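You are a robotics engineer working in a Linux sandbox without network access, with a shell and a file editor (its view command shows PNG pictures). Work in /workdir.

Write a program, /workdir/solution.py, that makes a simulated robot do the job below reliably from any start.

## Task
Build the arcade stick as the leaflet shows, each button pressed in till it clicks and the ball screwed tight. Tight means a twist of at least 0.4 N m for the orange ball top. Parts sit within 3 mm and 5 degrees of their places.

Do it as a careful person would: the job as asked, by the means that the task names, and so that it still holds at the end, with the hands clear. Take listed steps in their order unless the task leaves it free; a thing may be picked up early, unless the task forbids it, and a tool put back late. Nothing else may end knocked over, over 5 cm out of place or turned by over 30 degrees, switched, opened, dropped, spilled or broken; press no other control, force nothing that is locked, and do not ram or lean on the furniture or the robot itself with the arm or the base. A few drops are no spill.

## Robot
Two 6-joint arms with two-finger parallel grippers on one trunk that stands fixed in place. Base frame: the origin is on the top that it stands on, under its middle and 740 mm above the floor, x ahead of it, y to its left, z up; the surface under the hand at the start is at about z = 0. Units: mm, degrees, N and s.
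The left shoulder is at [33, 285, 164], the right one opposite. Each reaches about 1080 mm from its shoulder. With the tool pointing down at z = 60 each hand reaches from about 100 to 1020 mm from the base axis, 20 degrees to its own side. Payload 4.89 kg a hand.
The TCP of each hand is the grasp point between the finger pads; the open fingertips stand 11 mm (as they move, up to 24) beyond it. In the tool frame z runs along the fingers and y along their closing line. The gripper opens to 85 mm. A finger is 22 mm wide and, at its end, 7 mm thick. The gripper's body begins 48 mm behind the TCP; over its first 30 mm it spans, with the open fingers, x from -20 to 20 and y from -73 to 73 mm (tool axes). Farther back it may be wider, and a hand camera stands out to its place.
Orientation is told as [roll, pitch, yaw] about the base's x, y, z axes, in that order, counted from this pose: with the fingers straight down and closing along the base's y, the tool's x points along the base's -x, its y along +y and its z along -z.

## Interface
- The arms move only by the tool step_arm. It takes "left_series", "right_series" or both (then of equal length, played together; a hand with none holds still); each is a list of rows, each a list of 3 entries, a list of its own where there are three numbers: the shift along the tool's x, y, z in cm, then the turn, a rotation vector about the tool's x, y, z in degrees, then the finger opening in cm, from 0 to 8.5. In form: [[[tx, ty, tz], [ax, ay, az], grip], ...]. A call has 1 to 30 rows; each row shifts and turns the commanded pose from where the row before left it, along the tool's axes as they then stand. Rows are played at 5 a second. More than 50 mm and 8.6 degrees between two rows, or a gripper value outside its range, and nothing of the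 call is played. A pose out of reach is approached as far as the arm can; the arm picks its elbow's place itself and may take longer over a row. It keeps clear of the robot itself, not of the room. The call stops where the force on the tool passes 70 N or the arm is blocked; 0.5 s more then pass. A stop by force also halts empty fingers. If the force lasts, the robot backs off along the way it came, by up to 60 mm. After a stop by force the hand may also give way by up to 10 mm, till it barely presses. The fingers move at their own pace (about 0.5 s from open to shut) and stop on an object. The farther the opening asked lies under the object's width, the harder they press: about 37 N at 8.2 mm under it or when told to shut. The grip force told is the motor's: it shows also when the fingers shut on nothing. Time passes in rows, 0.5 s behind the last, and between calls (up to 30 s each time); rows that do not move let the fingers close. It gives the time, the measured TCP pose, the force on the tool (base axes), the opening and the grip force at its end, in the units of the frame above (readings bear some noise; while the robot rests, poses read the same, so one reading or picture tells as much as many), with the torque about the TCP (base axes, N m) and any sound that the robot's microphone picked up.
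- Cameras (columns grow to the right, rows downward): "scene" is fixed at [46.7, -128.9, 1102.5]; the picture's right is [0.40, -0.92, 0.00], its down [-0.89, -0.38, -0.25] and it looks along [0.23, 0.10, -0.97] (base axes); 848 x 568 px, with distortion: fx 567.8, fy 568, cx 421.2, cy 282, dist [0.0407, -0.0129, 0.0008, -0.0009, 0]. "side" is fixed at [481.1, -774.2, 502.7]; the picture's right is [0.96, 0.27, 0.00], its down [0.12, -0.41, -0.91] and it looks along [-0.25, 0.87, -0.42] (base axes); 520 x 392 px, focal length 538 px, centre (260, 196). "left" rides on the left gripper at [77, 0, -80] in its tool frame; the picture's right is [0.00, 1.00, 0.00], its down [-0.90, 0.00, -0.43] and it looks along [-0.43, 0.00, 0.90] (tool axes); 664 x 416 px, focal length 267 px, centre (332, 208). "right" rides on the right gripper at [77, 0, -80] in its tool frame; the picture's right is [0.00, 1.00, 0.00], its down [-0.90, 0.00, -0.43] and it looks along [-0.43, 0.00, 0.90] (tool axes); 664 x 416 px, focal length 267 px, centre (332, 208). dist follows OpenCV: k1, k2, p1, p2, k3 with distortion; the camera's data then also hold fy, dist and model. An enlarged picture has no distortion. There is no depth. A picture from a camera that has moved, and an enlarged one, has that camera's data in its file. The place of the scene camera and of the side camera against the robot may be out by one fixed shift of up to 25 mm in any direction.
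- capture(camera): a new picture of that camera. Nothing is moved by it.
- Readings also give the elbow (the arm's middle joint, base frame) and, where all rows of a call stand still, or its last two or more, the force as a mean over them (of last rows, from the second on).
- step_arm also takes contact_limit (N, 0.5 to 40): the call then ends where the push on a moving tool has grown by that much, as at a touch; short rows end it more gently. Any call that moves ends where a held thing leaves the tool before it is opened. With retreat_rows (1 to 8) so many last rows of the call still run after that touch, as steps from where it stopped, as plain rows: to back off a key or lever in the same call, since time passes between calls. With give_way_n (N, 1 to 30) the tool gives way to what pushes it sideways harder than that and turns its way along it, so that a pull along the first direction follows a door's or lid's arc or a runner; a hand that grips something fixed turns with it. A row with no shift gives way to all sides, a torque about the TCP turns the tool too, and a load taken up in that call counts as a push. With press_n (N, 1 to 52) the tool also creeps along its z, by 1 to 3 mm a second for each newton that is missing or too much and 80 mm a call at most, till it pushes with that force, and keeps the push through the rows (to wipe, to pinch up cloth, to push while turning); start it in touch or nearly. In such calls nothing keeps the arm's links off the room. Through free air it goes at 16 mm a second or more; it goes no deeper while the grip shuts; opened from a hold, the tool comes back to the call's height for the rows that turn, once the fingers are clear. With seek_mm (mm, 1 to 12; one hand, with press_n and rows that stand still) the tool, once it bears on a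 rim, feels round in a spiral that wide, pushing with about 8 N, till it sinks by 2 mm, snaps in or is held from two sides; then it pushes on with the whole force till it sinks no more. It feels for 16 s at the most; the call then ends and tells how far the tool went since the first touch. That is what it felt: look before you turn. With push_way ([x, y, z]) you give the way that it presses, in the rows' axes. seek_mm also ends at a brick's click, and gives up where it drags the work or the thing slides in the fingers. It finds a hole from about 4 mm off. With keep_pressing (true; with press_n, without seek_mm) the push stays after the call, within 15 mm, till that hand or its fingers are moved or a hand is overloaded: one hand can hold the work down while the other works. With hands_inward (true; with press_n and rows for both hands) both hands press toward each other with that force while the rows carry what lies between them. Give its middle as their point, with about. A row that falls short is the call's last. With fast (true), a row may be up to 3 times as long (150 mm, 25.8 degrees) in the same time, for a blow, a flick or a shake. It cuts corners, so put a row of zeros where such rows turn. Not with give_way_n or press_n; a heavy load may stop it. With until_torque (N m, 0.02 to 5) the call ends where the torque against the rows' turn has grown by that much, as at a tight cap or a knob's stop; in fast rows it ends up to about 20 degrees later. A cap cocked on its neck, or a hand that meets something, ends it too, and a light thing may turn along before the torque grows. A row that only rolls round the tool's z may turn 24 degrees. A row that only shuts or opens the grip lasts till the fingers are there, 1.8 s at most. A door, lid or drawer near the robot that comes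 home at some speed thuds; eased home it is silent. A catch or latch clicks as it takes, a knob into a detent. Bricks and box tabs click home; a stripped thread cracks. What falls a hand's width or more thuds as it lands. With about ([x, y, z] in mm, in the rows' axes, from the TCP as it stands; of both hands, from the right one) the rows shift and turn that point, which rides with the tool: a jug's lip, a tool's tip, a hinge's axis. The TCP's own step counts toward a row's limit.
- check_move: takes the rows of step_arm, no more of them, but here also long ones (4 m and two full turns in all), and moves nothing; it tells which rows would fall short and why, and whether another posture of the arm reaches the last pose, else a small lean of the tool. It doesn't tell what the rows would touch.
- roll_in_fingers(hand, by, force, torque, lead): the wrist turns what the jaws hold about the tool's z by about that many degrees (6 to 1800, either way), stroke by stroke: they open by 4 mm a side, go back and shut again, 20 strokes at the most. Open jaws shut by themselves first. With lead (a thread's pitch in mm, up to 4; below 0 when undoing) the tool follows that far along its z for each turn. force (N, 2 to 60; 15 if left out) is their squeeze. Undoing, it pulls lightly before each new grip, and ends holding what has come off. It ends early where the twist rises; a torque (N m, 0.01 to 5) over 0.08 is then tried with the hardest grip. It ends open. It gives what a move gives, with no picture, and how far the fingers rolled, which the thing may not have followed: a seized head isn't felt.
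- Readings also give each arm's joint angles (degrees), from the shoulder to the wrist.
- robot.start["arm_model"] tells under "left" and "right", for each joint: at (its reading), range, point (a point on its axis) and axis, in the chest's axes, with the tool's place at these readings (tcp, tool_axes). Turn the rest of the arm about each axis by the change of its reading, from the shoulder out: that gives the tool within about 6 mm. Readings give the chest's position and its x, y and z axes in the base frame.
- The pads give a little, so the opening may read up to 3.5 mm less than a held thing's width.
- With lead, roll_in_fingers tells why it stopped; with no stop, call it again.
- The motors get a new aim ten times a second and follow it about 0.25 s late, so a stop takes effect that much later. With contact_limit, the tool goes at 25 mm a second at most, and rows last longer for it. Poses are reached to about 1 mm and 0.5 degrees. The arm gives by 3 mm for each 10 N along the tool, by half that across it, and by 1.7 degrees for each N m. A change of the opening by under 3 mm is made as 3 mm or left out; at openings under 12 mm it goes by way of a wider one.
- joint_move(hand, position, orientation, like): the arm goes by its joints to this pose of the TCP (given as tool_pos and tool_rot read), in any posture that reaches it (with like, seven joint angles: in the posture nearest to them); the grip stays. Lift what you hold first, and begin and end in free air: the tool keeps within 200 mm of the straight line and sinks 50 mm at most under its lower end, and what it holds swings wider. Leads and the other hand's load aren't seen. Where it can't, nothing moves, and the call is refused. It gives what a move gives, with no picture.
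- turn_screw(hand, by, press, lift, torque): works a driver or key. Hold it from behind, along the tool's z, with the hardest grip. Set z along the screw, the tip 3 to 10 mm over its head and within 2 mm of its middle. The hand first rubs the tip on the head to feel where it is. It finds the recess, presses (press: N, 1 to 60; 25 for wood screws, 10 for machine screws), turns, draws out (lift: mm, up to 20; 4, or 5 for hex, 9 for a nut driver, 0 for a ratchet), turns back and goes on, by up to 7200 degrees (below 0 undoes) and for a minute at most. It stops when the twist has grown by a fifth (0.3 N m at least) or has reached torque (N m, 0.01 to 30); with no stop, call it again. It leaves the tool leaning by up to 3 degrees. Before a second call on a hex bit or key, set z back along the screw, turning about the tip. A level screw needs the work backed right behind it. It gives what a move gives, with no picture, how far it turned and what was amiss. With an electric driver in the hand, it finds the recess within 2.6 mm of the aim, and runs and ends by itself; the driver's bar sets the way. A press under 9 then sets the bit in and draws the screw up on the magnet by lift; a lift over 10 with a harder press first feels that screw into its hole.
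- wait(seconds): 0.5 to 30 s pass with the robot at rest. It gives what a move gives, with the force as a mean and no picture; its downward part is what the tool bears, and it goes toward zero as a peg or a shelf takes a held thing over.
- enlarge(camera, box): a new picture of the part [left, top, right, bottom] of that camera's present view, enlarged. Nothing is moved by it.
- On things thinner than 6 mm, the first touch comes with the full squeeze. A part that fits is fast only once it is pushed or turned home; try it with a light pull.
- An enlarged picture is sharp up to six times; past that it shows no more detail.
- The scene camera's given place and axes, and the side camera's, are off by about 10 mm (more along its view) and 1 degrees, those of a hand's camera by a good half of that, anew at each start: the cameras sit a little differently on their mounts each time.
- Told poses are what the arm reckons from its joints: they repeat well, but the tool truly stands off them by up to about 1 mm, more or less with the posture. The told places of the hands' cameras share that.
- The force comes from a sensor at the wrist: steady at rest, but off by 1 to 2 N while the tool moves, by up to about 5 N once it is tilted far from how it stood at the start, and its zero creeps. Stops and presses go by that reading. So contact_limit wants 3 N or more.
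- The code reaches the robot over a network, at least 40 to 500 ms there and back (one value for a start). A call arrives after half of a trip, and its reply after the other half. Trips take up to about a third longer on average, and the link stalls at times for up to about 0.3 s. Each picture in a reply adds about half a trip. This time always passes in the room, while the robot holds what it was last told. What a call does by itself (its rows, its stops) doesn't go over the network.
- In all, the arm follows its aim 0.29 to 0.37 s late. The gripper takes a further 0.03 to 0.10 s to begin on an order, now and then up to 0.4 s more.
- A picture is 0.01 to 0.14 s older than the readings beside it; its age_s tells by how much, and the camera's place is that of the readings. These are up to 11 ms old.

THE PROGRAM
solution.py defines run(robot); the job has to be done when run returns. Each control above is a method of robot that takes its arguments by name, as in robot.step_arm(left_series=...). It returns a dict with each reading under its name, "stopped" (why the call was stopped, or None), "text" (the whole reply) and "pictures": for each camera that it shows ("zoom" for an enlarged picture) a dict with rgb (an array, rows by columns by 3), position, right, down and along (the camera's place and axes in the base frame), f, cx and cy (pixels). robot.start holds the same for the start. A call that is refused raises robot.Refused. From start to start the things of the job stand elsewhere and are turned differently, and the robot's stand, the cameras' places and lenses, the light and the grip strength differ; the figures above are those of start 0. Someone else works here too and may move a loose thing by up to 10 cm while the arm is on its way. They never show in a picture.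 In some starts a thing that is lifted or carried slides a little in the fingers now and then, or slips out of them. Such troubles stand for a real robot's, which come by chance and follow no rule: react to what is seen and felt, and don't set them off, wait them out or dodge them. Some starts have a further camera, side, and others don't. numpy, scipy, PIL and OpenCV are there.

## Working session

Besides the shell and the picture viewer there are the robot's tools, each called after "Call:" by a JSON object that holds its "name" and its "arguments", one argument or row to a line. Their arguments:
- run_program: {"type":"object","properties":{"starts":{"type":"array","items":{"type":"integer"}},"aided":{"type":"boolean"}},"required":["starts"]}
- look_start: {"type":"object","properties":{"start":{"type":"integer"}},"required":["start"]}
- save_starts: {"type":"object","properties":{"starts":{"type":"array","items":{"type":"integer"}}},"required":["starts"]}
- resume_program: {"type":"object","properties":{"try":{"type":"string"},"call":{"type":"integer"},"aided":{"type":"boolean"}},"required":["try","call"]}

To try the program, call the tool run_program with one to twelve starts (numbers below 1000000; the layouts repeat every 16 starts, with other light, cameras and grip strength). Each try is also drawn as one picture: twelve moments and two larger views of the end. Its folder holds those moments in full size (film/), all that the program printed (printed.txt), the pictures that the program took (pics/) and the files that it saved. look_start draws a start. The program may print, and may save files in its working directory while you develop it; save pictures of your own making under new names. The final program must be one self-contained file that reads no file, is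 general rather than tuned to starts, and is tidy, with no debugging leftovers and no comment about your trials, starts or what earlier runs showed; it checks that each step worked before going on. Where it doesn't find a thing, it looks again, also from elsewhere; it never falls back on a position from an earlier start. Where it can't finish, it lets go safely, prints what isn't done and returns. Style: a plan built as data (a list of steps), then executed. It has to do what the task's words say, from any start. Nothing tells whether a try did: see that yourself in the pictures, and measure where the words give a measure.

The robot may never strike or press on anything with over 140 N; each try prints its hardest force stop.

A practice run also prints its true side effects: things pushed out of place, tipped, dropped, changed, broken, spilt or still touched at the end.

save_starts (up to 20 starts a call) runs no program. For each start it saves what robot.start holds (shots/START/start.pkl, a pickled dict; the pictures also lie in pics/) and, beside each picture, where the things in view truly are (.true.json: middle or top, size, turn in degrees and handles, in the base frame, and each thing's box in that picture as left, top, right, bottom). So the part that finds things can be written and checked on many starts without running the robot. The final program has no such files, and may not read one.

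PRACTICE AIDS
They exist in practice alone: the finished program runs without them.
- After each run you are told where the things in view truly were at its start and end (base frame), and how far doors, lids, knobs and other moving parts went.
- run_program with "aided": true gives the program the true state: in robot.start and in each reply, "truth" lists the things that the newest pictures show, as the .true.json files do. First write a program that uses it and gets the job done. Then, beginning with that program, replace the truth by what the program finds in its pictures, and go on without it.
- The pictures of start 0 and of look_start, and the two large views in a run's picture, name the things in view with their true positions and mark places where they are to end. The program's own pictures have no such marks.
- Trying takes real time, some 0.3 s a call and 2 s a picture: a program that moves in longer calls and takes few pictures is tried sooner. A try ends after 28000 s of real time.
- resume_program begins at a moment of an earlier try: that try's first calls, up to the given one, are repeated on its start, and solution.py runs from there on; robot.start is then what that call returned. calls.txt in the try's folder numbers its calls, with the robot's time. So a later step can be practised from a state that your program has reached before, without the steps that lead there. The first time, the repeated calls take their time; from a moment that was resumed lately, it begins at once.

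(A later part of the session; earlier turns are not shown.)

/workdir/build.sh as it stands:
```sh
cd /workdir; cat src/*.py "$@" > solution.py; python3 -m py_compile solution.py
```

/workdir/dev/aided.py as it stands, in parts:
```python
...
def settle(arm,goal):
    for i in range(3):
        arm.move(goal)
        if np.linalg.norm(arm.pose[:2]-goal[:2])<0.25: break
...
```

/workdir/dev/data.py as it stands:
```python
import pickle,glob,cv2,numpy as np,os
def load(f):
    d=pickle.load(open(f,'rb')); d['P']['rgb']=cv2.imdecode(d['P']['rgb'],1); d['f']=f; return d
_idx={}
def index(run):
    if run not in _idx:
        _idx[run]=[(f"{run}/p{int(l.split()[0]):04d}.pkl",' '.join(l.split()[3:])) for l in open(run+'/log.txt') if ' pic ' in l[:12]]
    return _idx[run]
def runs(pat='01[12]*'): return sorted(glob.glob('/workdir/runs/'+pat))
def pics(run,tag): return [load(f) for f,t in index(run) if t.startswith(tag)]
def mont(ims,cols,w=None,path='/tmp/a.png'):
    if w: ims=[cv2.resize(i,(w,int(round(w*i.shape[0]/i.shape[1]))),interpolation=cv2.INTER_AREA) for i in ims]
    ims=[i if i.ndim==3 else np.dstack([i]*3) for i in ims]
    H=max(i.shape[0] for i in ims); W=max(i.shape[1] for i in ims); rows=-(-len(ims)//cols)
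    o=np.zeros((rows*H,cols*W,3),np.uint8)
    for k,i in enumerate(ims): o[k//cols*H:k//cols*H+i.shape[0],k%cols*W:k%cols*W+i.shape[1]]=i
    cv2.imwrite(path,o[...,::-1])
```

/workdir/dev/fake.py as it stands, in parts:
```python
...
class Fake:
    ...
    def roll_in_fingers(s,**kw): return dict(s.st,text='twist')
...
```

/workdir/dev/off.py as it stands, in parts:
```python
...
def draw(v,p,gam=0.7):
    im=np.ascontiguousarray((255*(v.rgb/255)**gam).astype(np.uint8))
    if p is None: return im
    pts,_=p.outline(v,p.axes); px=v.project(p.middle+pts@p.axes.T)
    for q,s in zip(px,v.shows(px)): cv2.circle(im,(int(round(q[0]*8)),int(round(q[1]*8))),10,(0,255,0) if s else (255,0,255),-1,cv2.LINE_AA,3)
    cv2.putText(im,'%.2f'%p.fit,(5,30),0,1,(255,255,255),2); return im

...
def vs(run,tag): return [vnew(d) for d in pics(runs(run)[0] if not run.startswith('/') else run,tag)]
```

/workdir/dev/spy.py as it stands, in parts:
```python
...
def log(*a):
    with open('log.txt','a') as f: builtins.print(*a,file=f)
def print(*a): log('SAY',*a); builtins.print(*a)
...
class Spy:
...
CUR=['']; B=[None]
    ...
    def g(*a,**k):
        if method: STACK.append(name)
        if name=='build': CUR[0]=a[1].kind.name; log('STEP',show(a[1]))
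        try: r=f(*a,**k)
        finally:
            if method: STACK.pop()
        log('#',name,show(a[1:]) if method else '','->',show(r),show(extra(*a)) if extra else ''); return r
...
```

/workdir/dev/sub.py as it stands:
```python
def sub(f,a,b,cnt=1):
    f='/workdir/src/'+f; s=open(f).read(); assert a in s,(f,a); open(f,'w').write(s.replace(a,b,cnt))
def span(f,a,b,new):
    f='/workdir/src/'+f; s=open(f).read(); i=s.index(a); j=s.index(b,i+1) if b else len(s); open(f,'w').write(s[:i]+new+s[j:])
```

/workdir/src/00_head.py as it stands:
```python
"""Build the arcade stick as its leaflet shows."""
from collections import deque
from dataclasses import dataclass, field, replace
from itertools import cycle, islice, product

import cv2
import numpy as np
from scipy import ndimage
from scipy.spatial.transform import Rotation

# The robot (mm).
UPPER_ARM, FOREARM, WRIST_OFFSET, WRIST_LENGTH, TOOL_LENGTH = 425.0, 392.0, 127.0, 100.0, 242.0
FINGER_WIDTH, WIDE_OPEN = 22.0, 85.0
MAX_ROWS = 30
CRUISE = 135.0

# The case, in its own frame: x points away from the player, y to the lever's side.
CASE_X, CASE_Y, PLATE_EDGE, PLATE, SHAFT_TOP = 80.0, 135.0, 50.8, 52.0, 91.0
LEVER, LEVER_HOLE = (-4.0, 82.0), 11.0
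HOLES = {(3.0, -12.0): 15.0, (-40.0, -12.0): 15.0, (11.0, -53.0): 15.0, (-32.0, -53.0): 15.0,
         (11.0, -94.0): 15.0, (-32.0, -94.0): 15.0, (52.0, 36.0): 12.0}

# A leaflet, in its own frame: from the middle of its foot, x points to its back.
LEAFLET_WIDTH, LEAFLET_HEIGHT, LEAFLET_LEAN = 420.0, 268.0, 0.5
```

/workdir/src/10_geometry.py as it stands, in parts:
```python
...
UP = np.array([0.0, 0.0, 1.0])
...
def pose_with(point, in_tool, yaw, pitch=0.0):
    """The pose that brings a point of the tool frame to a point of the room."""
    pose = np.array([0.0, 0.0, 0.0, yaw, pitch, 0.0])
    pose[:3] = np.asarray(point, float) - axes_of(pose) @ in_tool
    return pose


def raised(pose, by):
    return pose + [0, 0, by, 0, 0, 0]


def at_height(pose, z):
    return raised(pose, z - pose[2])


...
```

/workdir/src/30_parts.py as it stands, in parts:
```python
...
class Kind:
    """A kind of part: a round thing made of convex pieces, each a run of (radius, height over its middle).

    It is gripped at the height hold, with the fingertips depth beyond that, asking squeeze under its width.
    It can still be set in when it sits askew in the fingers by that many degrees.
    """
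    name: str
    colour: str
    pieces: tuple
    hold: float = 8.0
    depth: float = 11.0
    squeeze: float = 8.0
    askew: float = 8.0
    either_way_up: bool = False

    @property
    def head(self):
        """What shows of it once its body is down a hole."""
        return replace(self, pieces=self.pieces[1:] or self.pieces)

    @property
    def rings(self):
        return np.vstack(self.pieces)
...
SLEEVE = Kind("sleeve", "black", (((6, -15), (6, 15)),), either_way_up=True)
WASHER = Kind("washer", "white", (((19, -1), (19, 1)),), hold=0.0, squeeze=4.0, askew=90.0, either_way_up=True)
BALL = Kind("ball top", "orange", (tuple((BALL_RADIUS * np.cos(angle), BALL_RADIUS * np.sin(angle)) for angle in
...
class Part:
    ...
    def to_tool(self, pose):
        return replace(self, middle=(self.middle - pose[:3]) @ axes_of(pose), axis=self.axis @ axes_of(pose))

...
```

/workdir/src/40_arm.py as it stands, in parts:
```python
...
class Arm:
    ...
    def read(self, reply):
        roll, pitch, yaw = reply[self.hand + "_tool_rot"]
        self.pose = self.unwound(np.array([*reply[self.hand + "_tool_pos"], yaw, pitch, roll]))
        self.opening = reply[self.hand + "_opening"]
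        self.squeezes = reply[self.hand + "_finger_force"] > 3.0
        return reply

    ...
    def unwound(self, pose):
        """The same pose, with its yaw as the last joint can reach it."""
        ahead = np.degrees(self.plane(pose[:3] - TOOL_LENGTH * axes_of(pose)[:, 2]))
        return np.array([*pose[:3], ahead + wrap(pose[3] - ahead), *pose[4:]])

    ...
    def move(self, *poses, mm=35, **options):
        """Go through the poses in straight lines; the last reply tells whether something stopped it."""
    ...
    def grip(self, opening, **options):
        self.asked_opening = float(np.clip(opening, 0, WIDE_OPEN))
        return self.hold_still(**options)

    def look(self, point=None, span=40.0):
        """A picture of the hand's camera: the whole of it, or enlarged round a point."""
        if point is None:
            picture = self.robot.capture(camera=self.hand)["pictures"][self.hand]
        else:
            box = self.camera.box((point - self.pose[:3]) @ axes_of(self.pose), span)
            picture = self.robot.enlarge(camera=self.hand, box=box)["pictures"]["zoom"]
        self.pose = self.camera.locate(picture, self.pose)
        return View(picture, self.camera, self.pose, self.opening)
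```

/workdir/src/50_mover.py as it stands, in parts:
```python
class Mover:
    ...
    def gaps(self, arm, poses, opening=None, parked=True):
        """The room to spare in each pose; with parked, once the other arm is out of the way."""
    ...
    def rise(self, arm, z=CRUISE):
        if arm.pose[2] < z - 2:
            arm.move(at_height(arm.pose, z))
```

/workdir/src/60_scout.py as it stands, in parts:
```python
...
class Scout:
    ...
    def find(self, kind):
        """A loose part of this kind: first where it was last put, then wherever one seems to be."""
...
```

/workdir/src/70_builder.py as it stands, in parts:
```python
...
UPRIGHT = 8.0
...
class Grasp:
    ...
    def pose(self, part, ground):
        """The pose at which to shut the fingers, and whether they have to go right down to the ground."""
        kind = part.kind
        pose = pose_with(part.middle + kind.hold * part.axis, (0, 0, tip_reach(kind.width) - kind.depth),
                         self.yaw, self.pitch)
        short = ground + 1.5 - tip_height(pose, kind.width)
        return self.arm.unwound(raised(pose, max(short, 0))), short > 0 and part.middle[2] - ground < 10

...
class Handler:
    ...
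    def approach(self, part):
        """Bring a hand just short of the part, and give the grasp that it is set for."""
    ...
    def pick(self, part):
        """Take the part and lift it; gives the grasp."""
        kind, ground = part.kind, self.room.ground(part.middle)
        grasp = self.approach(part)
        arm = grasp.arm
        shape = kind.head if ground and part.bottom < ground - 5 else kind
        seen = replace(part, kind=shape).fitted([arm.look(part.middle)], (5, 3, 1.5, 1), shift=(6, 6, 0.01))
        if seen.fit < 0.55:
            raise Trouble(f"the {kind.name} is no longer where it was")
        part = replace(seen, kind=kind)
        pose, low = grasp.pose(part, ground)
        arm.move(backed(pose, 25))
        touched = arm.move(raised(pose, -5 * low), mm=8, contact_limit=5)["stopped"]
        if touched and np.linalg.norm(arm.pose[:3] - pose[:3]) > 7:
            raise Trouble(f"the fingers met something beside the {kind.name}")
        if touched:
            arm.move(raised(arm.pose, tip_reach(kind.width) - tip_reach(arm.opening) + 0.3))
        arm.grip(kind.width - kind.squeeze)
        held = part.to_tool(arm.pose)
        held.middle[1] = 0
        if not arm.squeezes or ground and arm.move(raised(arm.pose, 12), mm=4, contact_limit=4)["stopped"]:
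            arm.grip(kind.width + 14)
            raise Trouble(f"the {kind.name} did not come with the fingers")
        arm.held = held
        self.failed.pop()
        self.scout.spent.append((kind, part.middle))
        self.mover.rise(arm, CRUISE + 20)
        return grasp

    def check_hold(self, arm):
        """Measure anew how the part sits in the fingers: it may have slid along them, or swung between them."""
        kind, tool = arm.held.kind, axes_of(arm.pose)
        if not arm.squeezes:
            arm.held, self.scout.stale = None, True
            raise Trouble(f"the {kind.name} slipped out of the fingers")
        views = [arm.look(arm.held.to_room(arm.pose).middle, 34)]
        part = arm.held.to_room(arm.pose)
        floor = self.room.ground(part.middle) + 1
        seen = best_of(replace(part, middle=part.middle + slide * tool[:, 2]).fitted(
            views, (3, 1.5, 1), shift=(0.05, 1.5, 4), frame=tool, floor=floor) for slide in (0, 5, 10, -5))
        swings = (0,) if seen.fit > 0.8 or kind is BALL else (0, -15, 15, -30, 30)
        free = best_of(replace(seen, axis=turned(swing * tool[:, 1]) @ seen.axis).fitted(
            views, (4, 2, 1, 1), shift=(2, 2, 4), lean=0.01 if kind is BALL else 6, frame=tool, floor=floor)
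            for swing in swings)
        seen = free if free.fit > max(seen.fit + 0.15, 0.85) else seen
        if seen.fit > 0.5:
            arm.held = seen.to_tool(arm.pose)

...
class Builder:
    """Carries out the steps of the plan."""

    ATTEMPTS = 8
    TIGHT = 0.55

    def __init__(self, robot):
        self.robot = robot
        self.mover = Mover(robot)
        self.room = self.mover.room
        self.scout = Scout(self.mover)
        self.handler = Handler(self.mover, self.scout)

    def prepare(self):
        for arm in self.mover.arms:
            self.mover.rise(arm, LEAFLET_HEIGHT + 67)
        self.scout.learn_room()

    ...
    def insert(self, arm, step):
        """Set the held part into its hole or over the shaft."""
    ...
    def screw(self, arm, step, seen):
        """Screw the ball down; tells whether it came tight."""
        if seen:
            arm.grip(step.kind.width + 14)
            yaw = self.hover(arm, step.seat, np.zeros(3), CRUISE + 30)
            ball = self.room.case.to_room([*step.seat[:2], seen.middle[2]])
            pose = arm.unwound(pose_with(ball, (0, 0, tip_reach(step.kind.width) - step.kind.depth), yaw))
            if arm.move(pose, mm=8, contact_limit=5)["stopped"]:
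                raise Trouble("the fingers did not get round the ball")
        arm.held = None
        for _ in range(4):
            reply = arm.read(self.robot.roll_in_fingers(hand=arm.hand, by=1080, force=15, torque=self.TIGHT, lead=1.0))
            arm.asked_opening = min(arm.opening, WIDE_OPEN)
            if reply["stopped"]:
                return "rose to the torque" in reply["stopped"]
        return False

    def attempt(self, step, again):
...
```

```bash
cd /workdir; grep -E "contact_limit=5" runs/026_start16/log.txt | sed -n 3,8p | cut -c1-150; python3 - <<'E'
import json
for t in json.load(open('/workdir/shots/0/pics/000_scene.true.json')) if __import__('os').path.exists('/workdir/shots/0/pics/000_scene.true.json') else []:
    if 'peg' in str(t) or 'washer' in str(t): print(t)
E
cat > /tmp/only.py <<'E'
WASHER=replace(WASHER,depth=12.5,squeeze=9.0)
PLAN=[PLAN[7],replace(PLAN[8],kind=WASHER)]
E
./build.sh dev/spy.py /tmp/only.py; cat > /tmp/t24.py <<'E'
exec(open('/workdir/dev/off.py').read())
V=vs('029_start29','inspectZ washer')+vs('029_start29','pickZ washer')+vs('025_start16','inspectZ washer')[:2]+vs('025_start16','check_holdZ washer')[:1]
print([t for t in V[0].truth if 'peg' in t['name'] or 'washer' in t['name']])
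mont([draw(v,None) for v in V],3,400)
E
python3 /tmp/t24.py
```

```text
  175 r step 5 contact_limit=5 t 208.2 [297.6, 354.2, 34.8] [0.0, 0.1, -0.1] F [0.0, -0.4, 0.8] Tz 0.0 op 52.1 0.1
  197 r step 1 contact_limit=5 t 236.4 [297.2, 354.0, 37.6] [0.1, 0.0, -0.1] F [-0.1, 0.2, 0.0] Tz -0.02 op 51.5 0.2
  219 r step 1 contact_limit=5 t 263.8 [297.0, 354.5, 31.2] [-0.1, -0.3, -0.1] F [-0.5, 0.1, 0.5] Tz 0.01 op 51.5 0.0
  241 r step 1 contact_limit=5 t 292.8 [297.4, 353.6, 32.7] [-0.2, -0.1, -0.1] F [0.0, 0.0, 0.3] Tz 0.0 op 52.8 0.0
  263 r step 1 contact_limit=5 t 319.6 [297.2, 353.8, 34.1] [0.0, 0.0, -0.2] F [-0.1, -0.1, 0.6] Tz 0.0 op 52.5 0.0
  301 r step 4 contact_limit=5 t 369.6 [426.4, 173.3, 36.6] [0.0, 0.0, 0.2] F [0.0, 0.1, 0.9] Tz -0.01 op 25.7 0.1
[{'name': 'dust washer', 'centre': [249.0, 250.0, 23.0], 'size': [38.0, 38.0, 2.0], 'yaw': -110.0, 'tilt': 0, 'foot_top_z': [22.0, 24.0]}, {'name': 'peg board', 'centre': [249.0, 250.0, 13.0], 'size': [60.0, 170.0, 26.0], 'yaw': -110.0, 'tilt': 0, 'foot_top_z': [0.0, 26.0]}]
```

Call:
{"name": "run_program", "arguments": {
  "starts": [29],
  "aided": true
}}

```text
start 29: the program ran to its end; ended at 139 s after 117 calls; force stops 0; side effects: none; picture: runs/030_start29/film.png
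truly, at the start (base frame, mm): lever sleeve middle [129.0, 170.0, 15.0], turned -96.0 degrees; dust washer middle [249.0, 250.0, 23.0], turned -110.0 degrees; small white button middle [414.0, 192.0, 15.0], turned 25.0 degrees; orange ball top middle [372.0, 259.0, 17.0], turned 18.0 degrees; red arcade button middle [402.0, -183.0, 15.0], turned -39.0 degrees; red arcade button middle [422.0, 39.0, 15.0], turned -175.0 degrees; yellow arcade button middle [232.0, -168.0, 15.0], turned 20.0 degrees; yellow arcade button middle [93.0, -155.0, 15.0], turned 167.0 degrees; blue arcade button middle [418.0, -40.0, 15.0], turned 18.0 degrees; blue arcade button middle [88.0, -19.0, 15.0], turned -15.0 degrees; arcade stick leaflet middle [570.0, 17.0, 133.0], turned -90.0 degrees; peg board middle [249.0, 250.0, 13.0], turned -110.0 degrees; keypad leaflet middle [554.0, -560.0, 133.0], turned -90.0 degrees; brass nut middle [325.0, -340.0, 6.0], turned -90.0 degrees; arcade stick case middle [250.0, 35.0, 46.0], turned -90.0 degrees; brass nut middle [325.0, -395.0, 6.0], turned -90.0 degrees
truly, at the end (base frame, mm): lever sleeve middle [246.0, 117.0, 67.0], turned -91.0 degrees; dust washer middle [245.0, 118.0, 53.0], turned -111.0 degrees; small white button middle [414.0, 192.0, 15.0], turned 25.0 degrees; orange ball top middle [372.0, 259.0, 17.0], turned 18.0 degrees; red arcade button middle [402.0, -183.0, 15.0], turned -39.0 degrees; red arcade button middle [422.0, 39.0, 15.0], turned -175.0 degrees; yellow arcade button middle [232.0, -168.0, 15.0], turned 20.0 degrees; yellow arcade button middle [93.0, -155.0, 15.0], turned 167.0 degrees; blue arcade button middle [418.0, -40.0, 15.0], turned 18.0 degrees; blue arcade button middle [88.0, -19.0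, 15.0], turned -15.0 degrees; arcade stick case middle [250.0, 35.0, 46.0], turned -90.0 degrees; peg board middle [249.0, 250.0, 13.0], turned -110.0 degrees; arcade stick leaflet middle [570.0, 17.0, 133.0], turned -90.0 degrees
The arcade stick is built.
```

View /tmp/a.png

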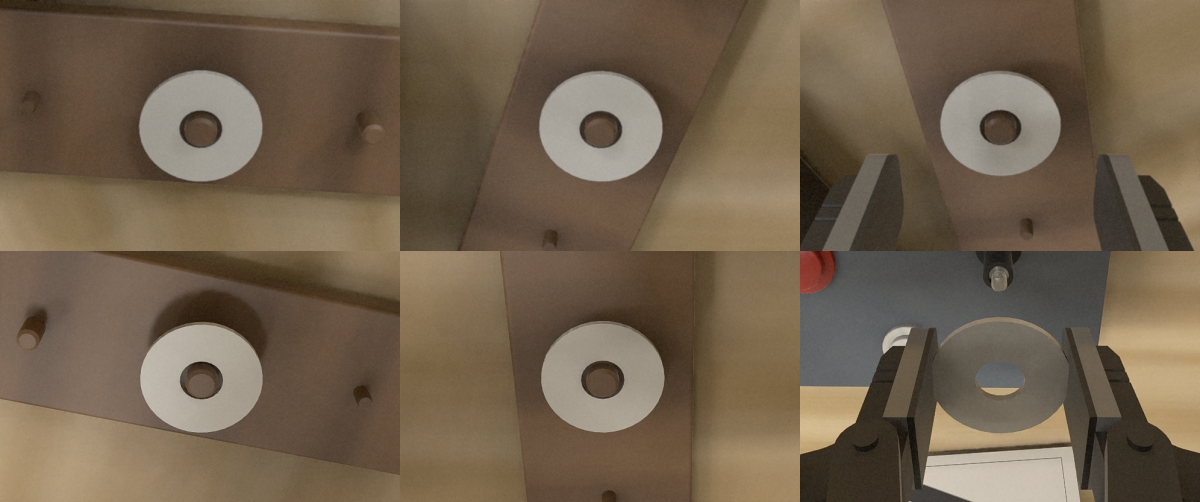

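```bash
cd /workdir; cat > dev/exp_carry.py <<'E'

def _run(robot):
    b=Builder(robot); b.prepare(); m=b.mover; CUR[0]='washer'
    part=b.scout.find(WASHER); g=b.handler.approach(part); arm=g.arm; out=[]
    for k in range(36):
        depth,sq=SETS[k%len(SETS)]
        p=replace(part,kind=replace(WASHER,depth=depth)); pose,_=g.pose(p,0)
        arm.move(pose,mm=10); arm.grip(38-sq); tag='%d/%d'%(depth,sq)
        if not arm.squeezes:
            out.append(tag+' close'); arm.grip(52); continue
        arm.held=p.to_tool(arm.pose); z0=arm.held.middle.copy()
        up=at_height(pose,155); far=up+[-60,-60,0,25,0,0]
        r=arm.move(up); r=r if r['stopped'] else arm.move(far,up)
        if r['stopped'] or not arm.squeezes: out.append(tag+' LOST at %d z%.0f'%(k,arm.pose[2])); break
        b.handler.check_hold(arm); d=arm.held.middle-z0
        if np.linalg.norm(d)>1.5 or arm.held.tilt<176: out.append('%s #%d %s t%.0f'%(tag,k,d,arm.held.tilt))
        else: d=0*d
        r=arm.move(raised(pose,d[2]+0.5)); arm.grip(52); arm.held=None
        if r['stopped']: out.append('stopped '+r['stopped'])
    print(k,out); m.rise(arm)
SETS=[(11,4),(14,4),(11,9),(14,9)]
E
./build.sh dev/spy.py dev/exp_carry.py
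```

```text
(no output)
```

Call:
{"name": "run_program", "arguments": {
  "starts": [29,16,3,30],
  "aided": true
}}

```text
start 29: the program ran to its end; ended at 188 s after 155 calls; force stops 0; side effects: none; picture: runs/031_start29/film.png
truly, at the start (base frame, mm): lever sleeve middle [129.0, 170.0, 15.0], turned -96.0 degrees; dust washer middle [249.0, 250.0, 23.0], turned -110.0 degrees; small white button middle [414.0, 192.0, 15.0], turned 25.0 degrees; orange ball top middle [372.0, 259.0, 17.0], turned 18.0 degrees; red arcade button middle [402.0, -183.0, 15.0], turned -39.0 degrees; red arcade button middle [422.0, 39.0, 15.0], turned -175.0 degrees; yellow arcade button middle [232.0, -168.0, 15.0], turned 20.0 degrees; yellow arcade button middle [93.0, -155.0, 15.0], turned 167.0 degrees; blue arcade button middle [418.0, -40.0, 15.0], turned 18.0 degrees; blue arcade button middle [88.0, -19.0, 15.0], turned -15.0 degrees; arcade stick leaflet middle [570.0, 17.0, 133.0], turned -90.0 degrees; peg board middle [249.0, 250.0, 13.0], turned -110.0 degrees; keypad leaflet middle [554.0, -560.0, 133.0], turned -90.0 degrees; brass nut middle [325.0, -340.0, 6.0], turned -90.0 degrees; arcade stick case middle [250.0, 35.0, 46.0], turned -90.0 degrees; brass nut middle [325.0, -395.0, 6.0], turned -90.0 degrees
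truly, at the end (base frame, mm): lever sleeve middle [129.0, 170.0, 15.0], turned -96.0 degrees; dust washer middle [224.0, 244.0, 11.0], turned -109.0 degrees; small white button middle [414.0, 192.0, 15.0], turned 25.0 degrees; orange ball top middle [372.0, 259.0, 17.0], turned 18.0 degrees; red arcade button middle [402.0, -183.0, 15.0], turned -39.0 degrees; red arcade button middle [422.0, 39.0, 15.0], turned -175.0 degrees; yellow arcade button middle [93.0, -155.0, 15.0], turned 167.0 degrees; blue arcade button middle [418.0, -40.0, 15.0], turned 18.0 degrees; blue arcade button middle [88.0, -19.0, 15.0], turned -15.0 degrees; peg board middle [251.0, 255.0, 13.0], turned -111.0 degrees; arcade stick case middle [250.0, 35.0, 46.0], turned -90.0 degrees; arcade stick leaflet middle [570.0, 17.0, 133.0], turned -90.0 degrees
16 ['14/9 #7 [0.  0.8 1.4] t180', '14/4 #13 [ 0.   0.4 12.5] t180', '11/9 close', '14/9 close', '11/4 LOST at 16 z154']

start 16: the program ran to its end; ended at 68 s after 50 calls; force stops 0; side effects: none; picture: runs/031_start16/film.png
truly, at the start (base frame, mm): lever sleeve middle [427.0, 174.0, 15.0], turned 111.0 degrees; dust washer middle [297.0, 354.0, 23.0], turned -88.0 degrees; small white button middle [97.0, 116.0, 15.0], turned -126.0 degrees; orange ball top middle [233.0, 444.0, 17.0], turned -169.0 degrees; red arcade button middle [258.0, -115.0, 15.0], turned -64.0 degrees; red arcade button middle [267.0, -196.0, 15.0], turned -107.0 degrees; yellow arcade button middle [381.0, -230.0, 15.0], turned 19.0 degrees; yellow arcade button middle [197.0, -86.0, 15.0], turned 170.0 degrees; blue arcade button middle [425.0, -115.0, 15.0], turned -49.0 degrees; blue arcade button middle [86.0, -138.0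, 15.0], turned -104.0 degrees; arcade stick leaflet middle [592.0, 25.0, 133.0], turned -84.0 degrees; arcade stick case middle [300.0, 85.0, 46.0], turned -90.0 degrees; brass nut middle [375.0, -290.0, 6.0], turned -90.0 degrees; brass nut middle [375.0, -345.0, 6.0], turned -90.0 degrees; peg board middle [297.0, 354.0, 13.0], turned -88.0 degrees; keypad leaflet middle [604.0, -510.0, 133.0], turned -90.0 degrees
truly, at the end (base frame, mm): lever sleeve middle [427.0, 174.0, 15.0], turned 111.0 degrees; dust washer middle [297.0, 353.0, 23.0], turned -100.0 degrees; small white button middle [97.0, 116.0, 15.0], turned -126.0 degrees; orange ball top middle [233.0, 444.0, 17.0], turned -169.0 degrees; red arcade button middle [258.0, -115.0, 15.0], turned -64.0 degrees; red arcade button middle [267.0, -196.0, 15.0], turned -107.0 degrees; yellow arcade button middle [381.0, -230.0, 15.0], turned 19.0 degrees; yellow arcade button middle [197.0, -86.0, 15.0], turned 170.0 degrees; blue arcade button middle [425.0, -115.0, 15.0], turned -49.0 degrees; peg board middle [297.0, 354.0, 13.0], turned -88.0 degrees; arcade stick case middle [300.0, 85.0, 46.0], turned -90.0 degrees; arcade stick leaflet middle [592.0, 25.0, 133.0], turned -84.0 degrees
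0 ['11/4 LOST at 0 z155']

start 3: the program ran to its end; ended at 238 s after 183 calls; force stops 0; side effects: as washer is still touched; picture: runs/031_start3/film.png
truly, at the start (base frame, mm): lever sleeve middle [441.0, 184.0, 15.0], turned -16.0 degrees; dust washer middle [253.0, 250.0, 23.0], turned -89.0 degrees; small white button middle [332.0, 343.0, 15.0], turned -100.0 degrees; orange ball top middle [433.0, 52.0, 17.0], turned -131.0 degrees; red arcade button middle [164.0, 34.0, 15.0], turned -3.0 degrees; red arcade button middle [420.0, -22.0, 15.0], turned -85.0 degrees; yellow arcade button middle [418.0, -180.0, 15.0], turned 74.0 degrees; yellow arcade button middle [338.0, -290.0, 15.0], turned -94.0 degrees; blue arcade button middle [150.0, -261.0, 15.0], turned 42.0 degrees; blue arcade button middle [166.0, -81.0, 15.0], turned -35.0 degrees; arcade stick leaflet middle [579.0, 44.0, 133.0], turned -91.0 degrees; arcade stick case middle [300.0, -15.0, 46.0], turned -90.0 degrees; brass nut middle [375.0, -390.0, 6.0], turned -90.0 degrees; peg board middle [253.0, 250.0, 13.0], turned -89.0 degrees; key switch middle [292.0, -365.0, 13.0], turned -90.0 degrees; brass nut middle [375.0, -445.0, 6.0], turned -90.0 degrees
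truly, at the end (base frame, mm): lever sleeve middle [441.0, 184.0, 15.0], turned -16.0 degrees; dust washer middle [254.0, 250.0, 116.0], turned -67.0 degrees; small white button middle [332.0, 343.0, 15.0], turned -100.0 degrees; orange ball top middle [433.0, 52.0, 17.0], turned -131.0 degrees; red arcade button middle [164.0, 34.0, 15.0], turned -3.0 degrees; red arcade button middle [420.0, -22.0, 15.0], turned -85.0 degrees; yellow arcade button middle [418.0, -180.0, 15.0], turned 74.0 degrees; yellow arcade button middle [338.0, -290.0, 15.0], turned -94.0 degrees; blue arcade button middle [150.0, -261.0, 15.0], turned 42.0 degrees; blue arcade button middle [166.0, -81.0, 15.0], turned -35.0 degrees; peg board middle [254.0, 252.0, 13.0], turned -89.0 degrees; arcade stick case middle [300.0, -15.0, 46.0], turned -90.0 degrees; arcade stick leaflet middle [579.0, 44.0, 133.0], turned -91.0 degrees
20 ['11/4 close', '14/4 close', '14/9 #19 [-0.  -0.5 -2.9] t180', '11/4 LOST at 20 z94']

start 30: the program ran to its end; ended at 120 s after 82 calls; force stops 0; side effects: as washer is still touched; picture: runs/031_start30/film.png
truly, at the start (base frame, mm): lever sleeve middle [443.0, 57.0, 15.0], turned -101.0 degrees; dust washer middle [293.0, 283.0, 23.0], turned -102.0 degrees; small white button middle [104.0, 77.0, 15.0], turned 116.0 degrees; orange ball top middle [254.0, 171.0, 17.0], turned -58.0 degrees; red arcade button middle [270.0, -213.0, 15.0], turned 21.0 degrees; red arcade button middle [460.0, 2.0, 15.0], turned 62.0 degrees; yellow arcade button middle [77.0, -266.0, 15.0], turned 143.0 degrees; yellow arcade button middle [439.0, -85.0, 15.0], turned -96.0 degrees; blue arcade button middle [333.0, -258.0, 15.0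], turned -7.0 degrees; blue arcade button middle [259.0, -287.0, 15.0], turned 123.0 degrees; arcade stick leaflet middle [611.0, -41.0, 133.0], turned -93.0 degrees; keypad leaflet middle [604.0, -610.0, 133.0], turned -90.0 degrees; arcade stick case middle [300.0, -15.0, 46.0], turned -90.0 degrees; switch plate middle [413.0, -610.0, 17.0], turned -90.0 degrees; board rest middle [375.0, -610.0, 7.0], turned -90.0 degrees; circuit board middle [337.0, -610.0, 24.0], turned -90.0 degrees
truly, at the end (base frame, mm): lever sleeve middle [443.0, 57.0, 15.0], turned -101.0 degrees; dust washer middle [294.0, 284.0, 145.0], turned -112.0 degrees; small white button middle [104.0, 77.0, 15.0], turned 116.0 degrees; orange ball top middle [254.0, 171.0, 17.0], turned -58.0 degrees; red arcade button middle [270.0, -213.0, 15.0], turned 21.0 degrees; red arcade button middle [460.0, 2.0, 15.0], turned 62.0 degrees; yellow arcade button middle [439.0, -85.0, 15.0], turned -96.0 degrees; blue arcade button middle [333.0, -258.0, 15.0], turned -7.0 degrees; blue arcade button middle [259.0, -287.0, 15.0], turned 123.0 degrees; peg board middle [294.0, 284.0, 13.0], turned -101.0 degrees; arcade stick case middle [300.0, -15.0, 46.0], turned -90.0 degrees
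5 ['14/9 #3 [-1.  -0.2 -0.6] t176', '11/4 close', '14/4 LOST at 5 z155']
```

```bash
cd /workdir; for s in 16 3 30; do echo == $s; tail -8 runs/031_start$s/log.txt | grep step | cut -c1-150; done; echo; grep -B1 -A1 -E "op 3[0-5]\.[0-9] [0-9]\.|op 2[0-9]\." runs/031_start29/log.txt | grep step | cut -c1-150; echo;  grep -hE "op 3[0-5]\.[0-9] [0-9]\." runs/031_start3/log.txt runs/031_start30/log.txt| cut -c1-150; ls runs/031_start30/film runs/031_start30/pics | head -30
```

```text
== 16
  45 r step 4 t 56.0 [296.9, 354.3, 134.7] [0.3, 0.1, 14.9] F [-0.1, -0.3, 0.0] Tz 0.0 op 52.1 0.0
  46 r step 2 contact_limit=8 t 59.5 [297.5, 353.8, 69.4] [-0.3, 0.0, 14.9] F [0.0, 0.1, 0.6] Tz 0.0 op 52.1 0.1
  47 r step 4 t 61.1 [297.4, 354.5, 34.3] [-0.3, -0.1, 14.9] F [0.0, 0.0, 0.4] Tz 0.0 op 52.1 0.0
  48 r step 1 t 62.6 [297.4, 354.6, 34.4] [0.1, 0.0, 15.0] F [0.0, 0.1, 0.4] Tz 0.01 op 37.0 18.5
  49 r step 4 t 64.2 [296.7, 354.1, 155.2] [0.1, 0.0, 14.9] F [-0.1, -0.2, 0.0] Tz -0.02 op 37.0 18.2
  50 r step 8 t 67.6 [296.9, 353.5, 155.2] [-0.2, -0.1, 15.0] F [-0.1, 0.1, 0.3] Tz 0.0 op 34.0 0.1 heard: thud stopped in row 8 (right hand): the hel
== 3
  178 r step 4 t 232.3 [253.6, 250.0, 32.7] [0.1, -0.2, -0.2] F [-1.6, -3.2, 9.7] Tz 0.04 op 34.7 22.6
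  179 r step 1 t 233.9 [253.7, 250.1, 32.7] [0.0, -0.2, -0.2] F [-0.3, 0.2, 0.4] Tz 0.02 op 52.0 0.1
  180 r step 1 t 234.8 [252.5, 250.3, 31.6] [0.1, -0.2, 0.3] F [0.4, 0.2, 0.2] Tz 0.03 op 52.0 0.0
  181 r step 1 t 236.0 [252.4, 250.1, 32.9] [0.0, -0.1, 0.3] F [0.3, -0.2, 3.0] Tz 0.01 op 34.7 38.0
  182 r step 4 t 237.1 [253.2, 250.0, 93.5] [0.0, -0.1, -0.2] F [0.1, 0.3, -0.6] Tz -0.01 op 35.4 2.3 stopped in row 3 (right hand): the held thing le
  183 r step 2 t 238.3 [253.3, 250.0, 135.3] [0.0, -0.1, -0.2] F [0.3, -0.1, -0.1] Tz 0.0 op 35.4 2.7
== 30
  76 r step 1 t 110.5 [293.2, 283.2, 34.6] [0.2, 0.1, 0.1] F [-0.3, 0.2, 0.2] Tz 0.01 op 52.1 0.0
  77 r step 1 t 111.8 [293.2, 283.2, 34.5] [0.2, 0.1, 0.1] F [-0.5, 0.3, 0.1] Tz 0.0 op 34.8 1.9
  78 r step 1 t 113.0 [293.2, 283.2, 34.5] [0.2, 0.1, 0.1] F [-0.4, 0.1, 0.1] Tz 0.0 op 51.6 0.1
  79 r step 1 t 114.0 [291.6, 283.2, 32.2] [-0.2, -0.2, 0.1] F [0.3, 0.1, 0.2] Tz 0.0 op 51.6 0.0
  80 r step 1 t 115.3 [291.7, 283.7, 33.3] [-0.1, -0.2, -0.4] F [-0.1, 0.8, 3.0] Tz 0.01 op 34.8 3.5
  81 r step 4 t 116.9 [293.3, 283.0, 153.5] [-0.2, 0.1, 0.1] F [0.1, -0.1, -0.3] Tz 0.01 op 34.8 3.7
  82 r step 8 t 119.4 [293.0, 283.5, 154.6] [0.2, 0.3, 0.2] F [-0.3, 0.3, 1.1] Tz 0.0 op 34.8 2.9

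  146 r step 1 t 176.5 [248.5, 250.5, 35.4] [0.1, 0.2, -15.0] F [0.7, -0.2, 0.3] Tz 0.0 op 52.5 0.0
  147 r step 1 t 178.0 [248.9, 249.4, 35.6] [0.1, 0.2, -15.0] F [0.1, 0.4, 1.5] Tz -0.01 op 29.0 0.1
  148 r step 1 t 179.1 [248.8, 249.4, 35.6] [0.1, 0.2, -15.0] F [-0.1, 0.0, 0.9] Tz -0.01 op 52.5 0.0
  149 r step 1 t 180.0 [248.4, 250.4, 31.9] [-0.3, -0.1, -15.0] F [-0.4, -0.9, 1.0] Tz 0.01 op 52.5 0.0
  150 r step 1 t 181.1 [248.6, 251.5, 35.2] [-0.2, -0.1, -15.0] F [0.9, 1.0, 6.8] Tz 0.0 op 29.7 0.8
  151 r step 1 t 182.6 [248.6, 251.5, 35.4] [-0.4, -0.1, -15.0] F [0.1, -0.3, 0.0] Tz 0.0 op 52.5 0.0
  152 r step 1 t 183.5 [248.4, 248.6, 31.2] [0.3, -0.1, -15.0] F [0.1, 0.1, 0.9] Tz 0.01 op 52.5 0.1
  153 r step 1 t 184.6 [248.7, 250.1, 35.1] [0.5, -0.1, -15.0] F [1.0, 2.8, 6.5] Tz -0.01 op 35.6 4.0
  154 r step 4 t 186.1 [248.5, 249.5, 151.9] [-0.2, 0.0, -15.0] F [0.3, 0.5, 0.1] Tz -0.02 op 34.3 0.0
  155 r step 8 t 188.3 [247.8, 250.6, 154.3] [-0.3, 0.3, -15.0] F [0.2, 0.0, 1.2] Tz -0.02 op 34.3 0.0

  161 r step 1 t 209.3 [253.0, 250.1, 35.0] [0.1, -0.3, 0.1] F [0.4, 0.0, 0.1] Tz 0.02 op 34.7 2.3
  164 r step 1 t 213.8 [253.4, 250.1, 32.9] [0.0, 0.2, 0.1] F [-0.1, 0.3, 0.8] Tz 0.02 op 34.7 1.6 stopped in row 1 (right hand): the held thing left 
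  182 r step 4 t 237.1 [253.2, 250.0, 93.5] [0.0, -0.1, -0.2] F [0.1, 0.3, -0.6] Tz -0.01 op 35.4 2.3 stopped in row 3 (right hand): the held thing le
  183 r step 2 t 238.3 [253.3, 250.0, 135.3] [0.0, -0.1, -0.2] F [0.3, -0.1, -0.1] Tz 0.0 op 35.4 2.7
  77 r step 1 t 111.8 [293.2, 283.2, 34.5] [0.2, 0.1, 0.1] F [-0.5, 0.3, 0.1] Tz 0.0 op 34.8 1.9
  80 r step 1 t 115.3 [291.7, 283.7, 33.3] [-0.1, -0.2, -0.4] F [-0.1, 0.8, 3.0] Tz 0.01 op 34.8 3.5
  81 r step 4 t 116.9 [293.3, 283.0, 153.5] [-0.2, 0.1, 0.1] F [0.1, -0.1, -0.3] Tz 0.01 op 34.8 3.7
  82 r step 8 t 119.4 [293.0, 283.5, 154.6] [0.2, 0.3, 0.2] F [-0.3, 0.3, 1.1] Tz 0.0 op 34.8 2.9
runs/031_start30/film:
00_0s.png
01_12s.png
02_24s.png
03_32s.png
04_47s.png
05_58s.png
06_70s.png
07_81s.png
08_92s.png
09_98s.png
10_109s.png
11_120s.png

runs/031_start30/pics:
000_left.json
000_left.png
000_right.json
000_right.png
000_scene.json
000_scene.png
000_side.json
000_side.png
010_right.json
010_right.png
013_right.json
013_right.png
017_right.json
017_right.png
020_right.json
```

```bash
cd /workdir; python3 - <<'E'
import cv2,numpy as np
a=[cv2.imread(f'runs/031_start{s}/film.png')[600:,640:] for s in (30,3)]
cv2.imwrite('/tmp/a.png',np.hstack(a))
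E
```

```text
(no output)
```

View /tmp/a.png

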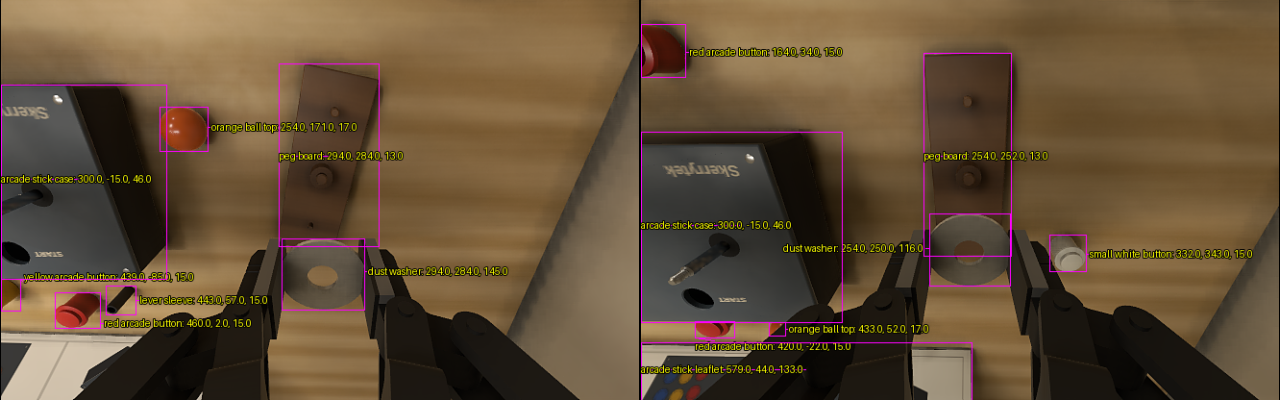

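```bash
cd /workdir; cat > /tmp/t25.py <<'E'
import sys; sys.path.insert(0,'/workdir/dev')
from data import *
for r in runs('02[3-9]*')+runs('03*'):
    out=[]
    for f,t in index(r):
        if t in('pickZ washer','check_holdZ washer'):
            d=pickle.load(open(f,'rb')); w=[x for x in d['truth'] if 'washer' in x['name']]
            if w: out.append(('P' if t[0]=='p' else '')+'%.0f'%(-(w[0]['yaw']-d['rot'][2])%360)+('' if t[0]=='p' else '/%.1f'%d['opening']))
    if out: print(r[14:].replace('start',''),*out[:22], 'LOST' if 'left the tool' in open(r+'/log.txt').read() else '')
E
python3 /tmp/t25.py
```

```text
023_1 P68 P98 98/37.2 99/37.2 LOST
023_12 P79 79/36.8 79/36.8 P112 P286 P109 P287 331/34.9 332/34.9 328/34.4 LOST
023_2 P90 90/37.6 90/37.6 
023_3 P89 88/37.7 89/37.7 
024_12 P94 94/37.6 94/37.6 
024_2 P90 90/37.6 91/37.6 
024_4 P87 87/37.6 88/37.6 
024_5 P91 91/37.4 91/37.4 
024_6 P87 86/37.6 86/37.6 
024_7 P86 86/37.6 85/37.6 
024_8 P85 86/37.6 86/37.6 
024_9 P92 92/37.7 92/37.7 
025_16 P73 P97 98/37.6 98/37.6 LOST
025_17 P83 83/37.7 83/37.7 
025_19 P89 88/37.5 88/37.5 
025_26 P75 75/36.4 75/36.4 LOST
025_27 P89 89/37.5 88/37.5 
025_29 P95 95/37.6 95/37.6 
025_30 P102 102/36.7 102/36.7 
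025_31 P100 100/37.1 100/37.1 
026_16 P265 265/37.6 265/37.6 
028_16 P103 103/37.0 103/37.0 
028_6 P87 87/37.6 87/37.6 
029_29 P80 LOST
029_6 P87 87/37.6 87/37.6 
030_29 P110 113/34.6 113/34.6 
031_29 94/37.6 96/37.6 96/37.6 96/37.6 96/37.6 97/37.6 98/37.3 99/37.3 100/37.3 100/37.3 100/37.3 102/37.0 102/37.0 116/35.6 
031_3 89/37.7 88/37.7 88/37.7 87/37.7 87/37.7 87/37.7 86/37.7 86/37.7 85/37.7 80/37.1 80/37.1 80/37.1 79/37.1 78/36.7 77/36.7 67/34.7 68/34.7 67/34.7 LOST
031_30 102/36.7 105/36.5 106/36.5 110/35.6 
```

```bash
cd /workdir; python3 - <<'E'
exec(open('dev/sub.py').read())
sub('30_parts.py','''    It can still be set in when it sits askew in the fingers by that many degrees.
''','''    It can still be set in when it sits askew in the fingers by that many degrees. A rim that is not quite round
    has so many flats.
''')
sub('30_parts.py','''    askew: float = 8.0
''','''    askew: float = 8.0
    flats: int = 0
''')
sub('30_parts.py','''WASHER = Kind("washer", "white", (((19, -1), (19, 1)),), hold=0.0, squeeze=4.0, askew=90.0, either_way_up=True)''',
'''WASHER = Kind("washer", "white", (((19, -1), (19, 1)),), hold=0.0, squeeze=10.0, askew=90.0, flats=8,
              either_way_up=True)''')
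sub('70_builder.py','''        arm.grip(kind.width - kind.squeeze)
        held = part.to_tool(arm.pose)
''','''        arm.grip(kind.width - kind.squeeze)
        if kind.flats and part.tilt < UPRIGHT and not ground:
            self.settle(grasp, part)
        held = part.to_tool(arm.pose)
''')
sub('70_builder.py','''    def check_hold(self, arm):''','''    def settle(self, grasp, part):
        """Grip anew further round the part until the pads lie on its flats, where it cannot twist out of them."""
        arm, kind = grasp.arm, part.kind

        def further(turn):
            return replace(grasp, yaw=grasp.yaw + turn).pose(part, 0.0)[0]

        way = max((1, -1), key=lambda sign: self.mover.gaps(arm, [further(20 * sign), further(40 * sign)]).min())
        for _ in range(5):
            to_flat = 180 / kind.flats - np.degrees(np.arccos(min((arm.opening + PAD_GIVE) / kind.width, 1)))
            pose = further(way * max(to_flat, 7))
            if to_flat < 3 or self.mover.gaps(arm, pose)[0] < -6:
                return
            arm.grip(kind.width + 6)
            arm.move(pose, contact_limit=5)
            grasp.yaw = pose[3]
            arm.grip(kind.width - kind.squeeze)

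    def check_hold(self, arm):''')
sub('00_head.py','FINGER_WIDTH, WIDE_OPEN = 22.0, 85.0','FINGER_WIDTH, WIDE_OPEN, PAD_GIVE = 22.0, 85.0, 0.4')
sub('70_builder.py','''        for _ in range(4):
            reply = arm.read(self.robot.roll_in_fingers(hand=arm.hand, by=1080, force=15, torque=self.TIGHT, lead=1.0))
            arm.asked_opening = min(arm.opening, WIDE_OPEN)
            if reply["stopped"]:
                return "rose to the torque" in reply["stopped"]
        return False
''','''        stop = next(filter(None, (arm.roll(1080, self.TIGHT) for _ in range(4))), "")
        if "rose to the torque" not in stop:
            return False
        for _ in range(2):
            arm.roll(30, self.NIP)
        return True
''')
sub('70_builder.py','    TIGHT = 0.55\n','    TIGHT, NIP = 0.55, 0.7  # N m: what must be felt, and what is added if the fingers can hold it\n')
sub('40_arm.py','''    def look(self, point=None''','''    def roll(self, by, torque):
        """Turn what lies between the fingers down its thread; gives why that stopped early, if it did."""
        reply = self.read(self.robot.roll_in_fingers(hand=self.hand, by=by, force=15, torque=torque, lead=THREAD_LEAD))
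        self.asked_opening = min(self.opening, WIDE_OPEN)
        return reply["stopped"]

    def look(self, point=None''')
sub('00_head.py','LEVER, LEVER_HOLE = (-4.0, 82.0), 11.0','LEVER, LEVER_HOLE, THREAD_LEAD = (-4.0, 82.0), 11.0, 1.0')
E
cat > dev/exp_carry.py <<'E'

def _run(robot):
    b=Builder(robot); b.prepare(); m=b.mover; CUR[0]='washer'; rng=np.random.default_rng(1)
    part=b.scout.find(WASHER); g=b.handler.approach(part); arm=g.arm; out=[]; y0=g.yaw
    for k in range(30):
        g.yaw=y0+rng.uniform(-20,20); pose,_=g.pose(part,0)
        arm.move(pose,mm=10); arm.grip(38-WASHER.squeeze); o0=arm.opening; n=robot.n
        b.handler.settle(g,part); pose=arm.pose.copy(); out.append('%.1f>%d>%.1f'%(o0,(robot.n-n)//3,arm.opening))
        if not arm.squeezes:
            out.append('CLOSE'); arm.grip(52); continue
        arm.held=part.to_tool(arm.pose); z0=arm.held.middle.copy(); pose=g.pose(part,0)[0]
        up=at_height(pose,155); far=up+[-60,-60,0,25,0,0]
        r=arm.move(up); r=r if r['stopped'] else arm.move(far,up)
        if r['stopped'] or not arm.squeezes: out.append('LOST at %d z%.0f'%(k,arm.pose[2])); break
        b.handler.check_hold(arm); d=arm.held.middle-z0
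        if np.linalg.norm(d)>1.9 or arm.held.tilt<176: out.append('#%d %s t%.0f'%(k,d,arm.held.tilt))
        p=arm.unwound(pose_with(part.middle+0.7*UP,arm.held.middle,g.yaw))
        r=arm.move(raised(p,8)); r=arm.move(p,mm=4,contact_limit=4); arm.grip(52); arm.held=None
        if r['stopped']: out.append('stopped')
    print(k,*out); m.rise(arm)
E
./build.sh dev/spy.py dev/exp_carry.py
```

```text
(no output)
```

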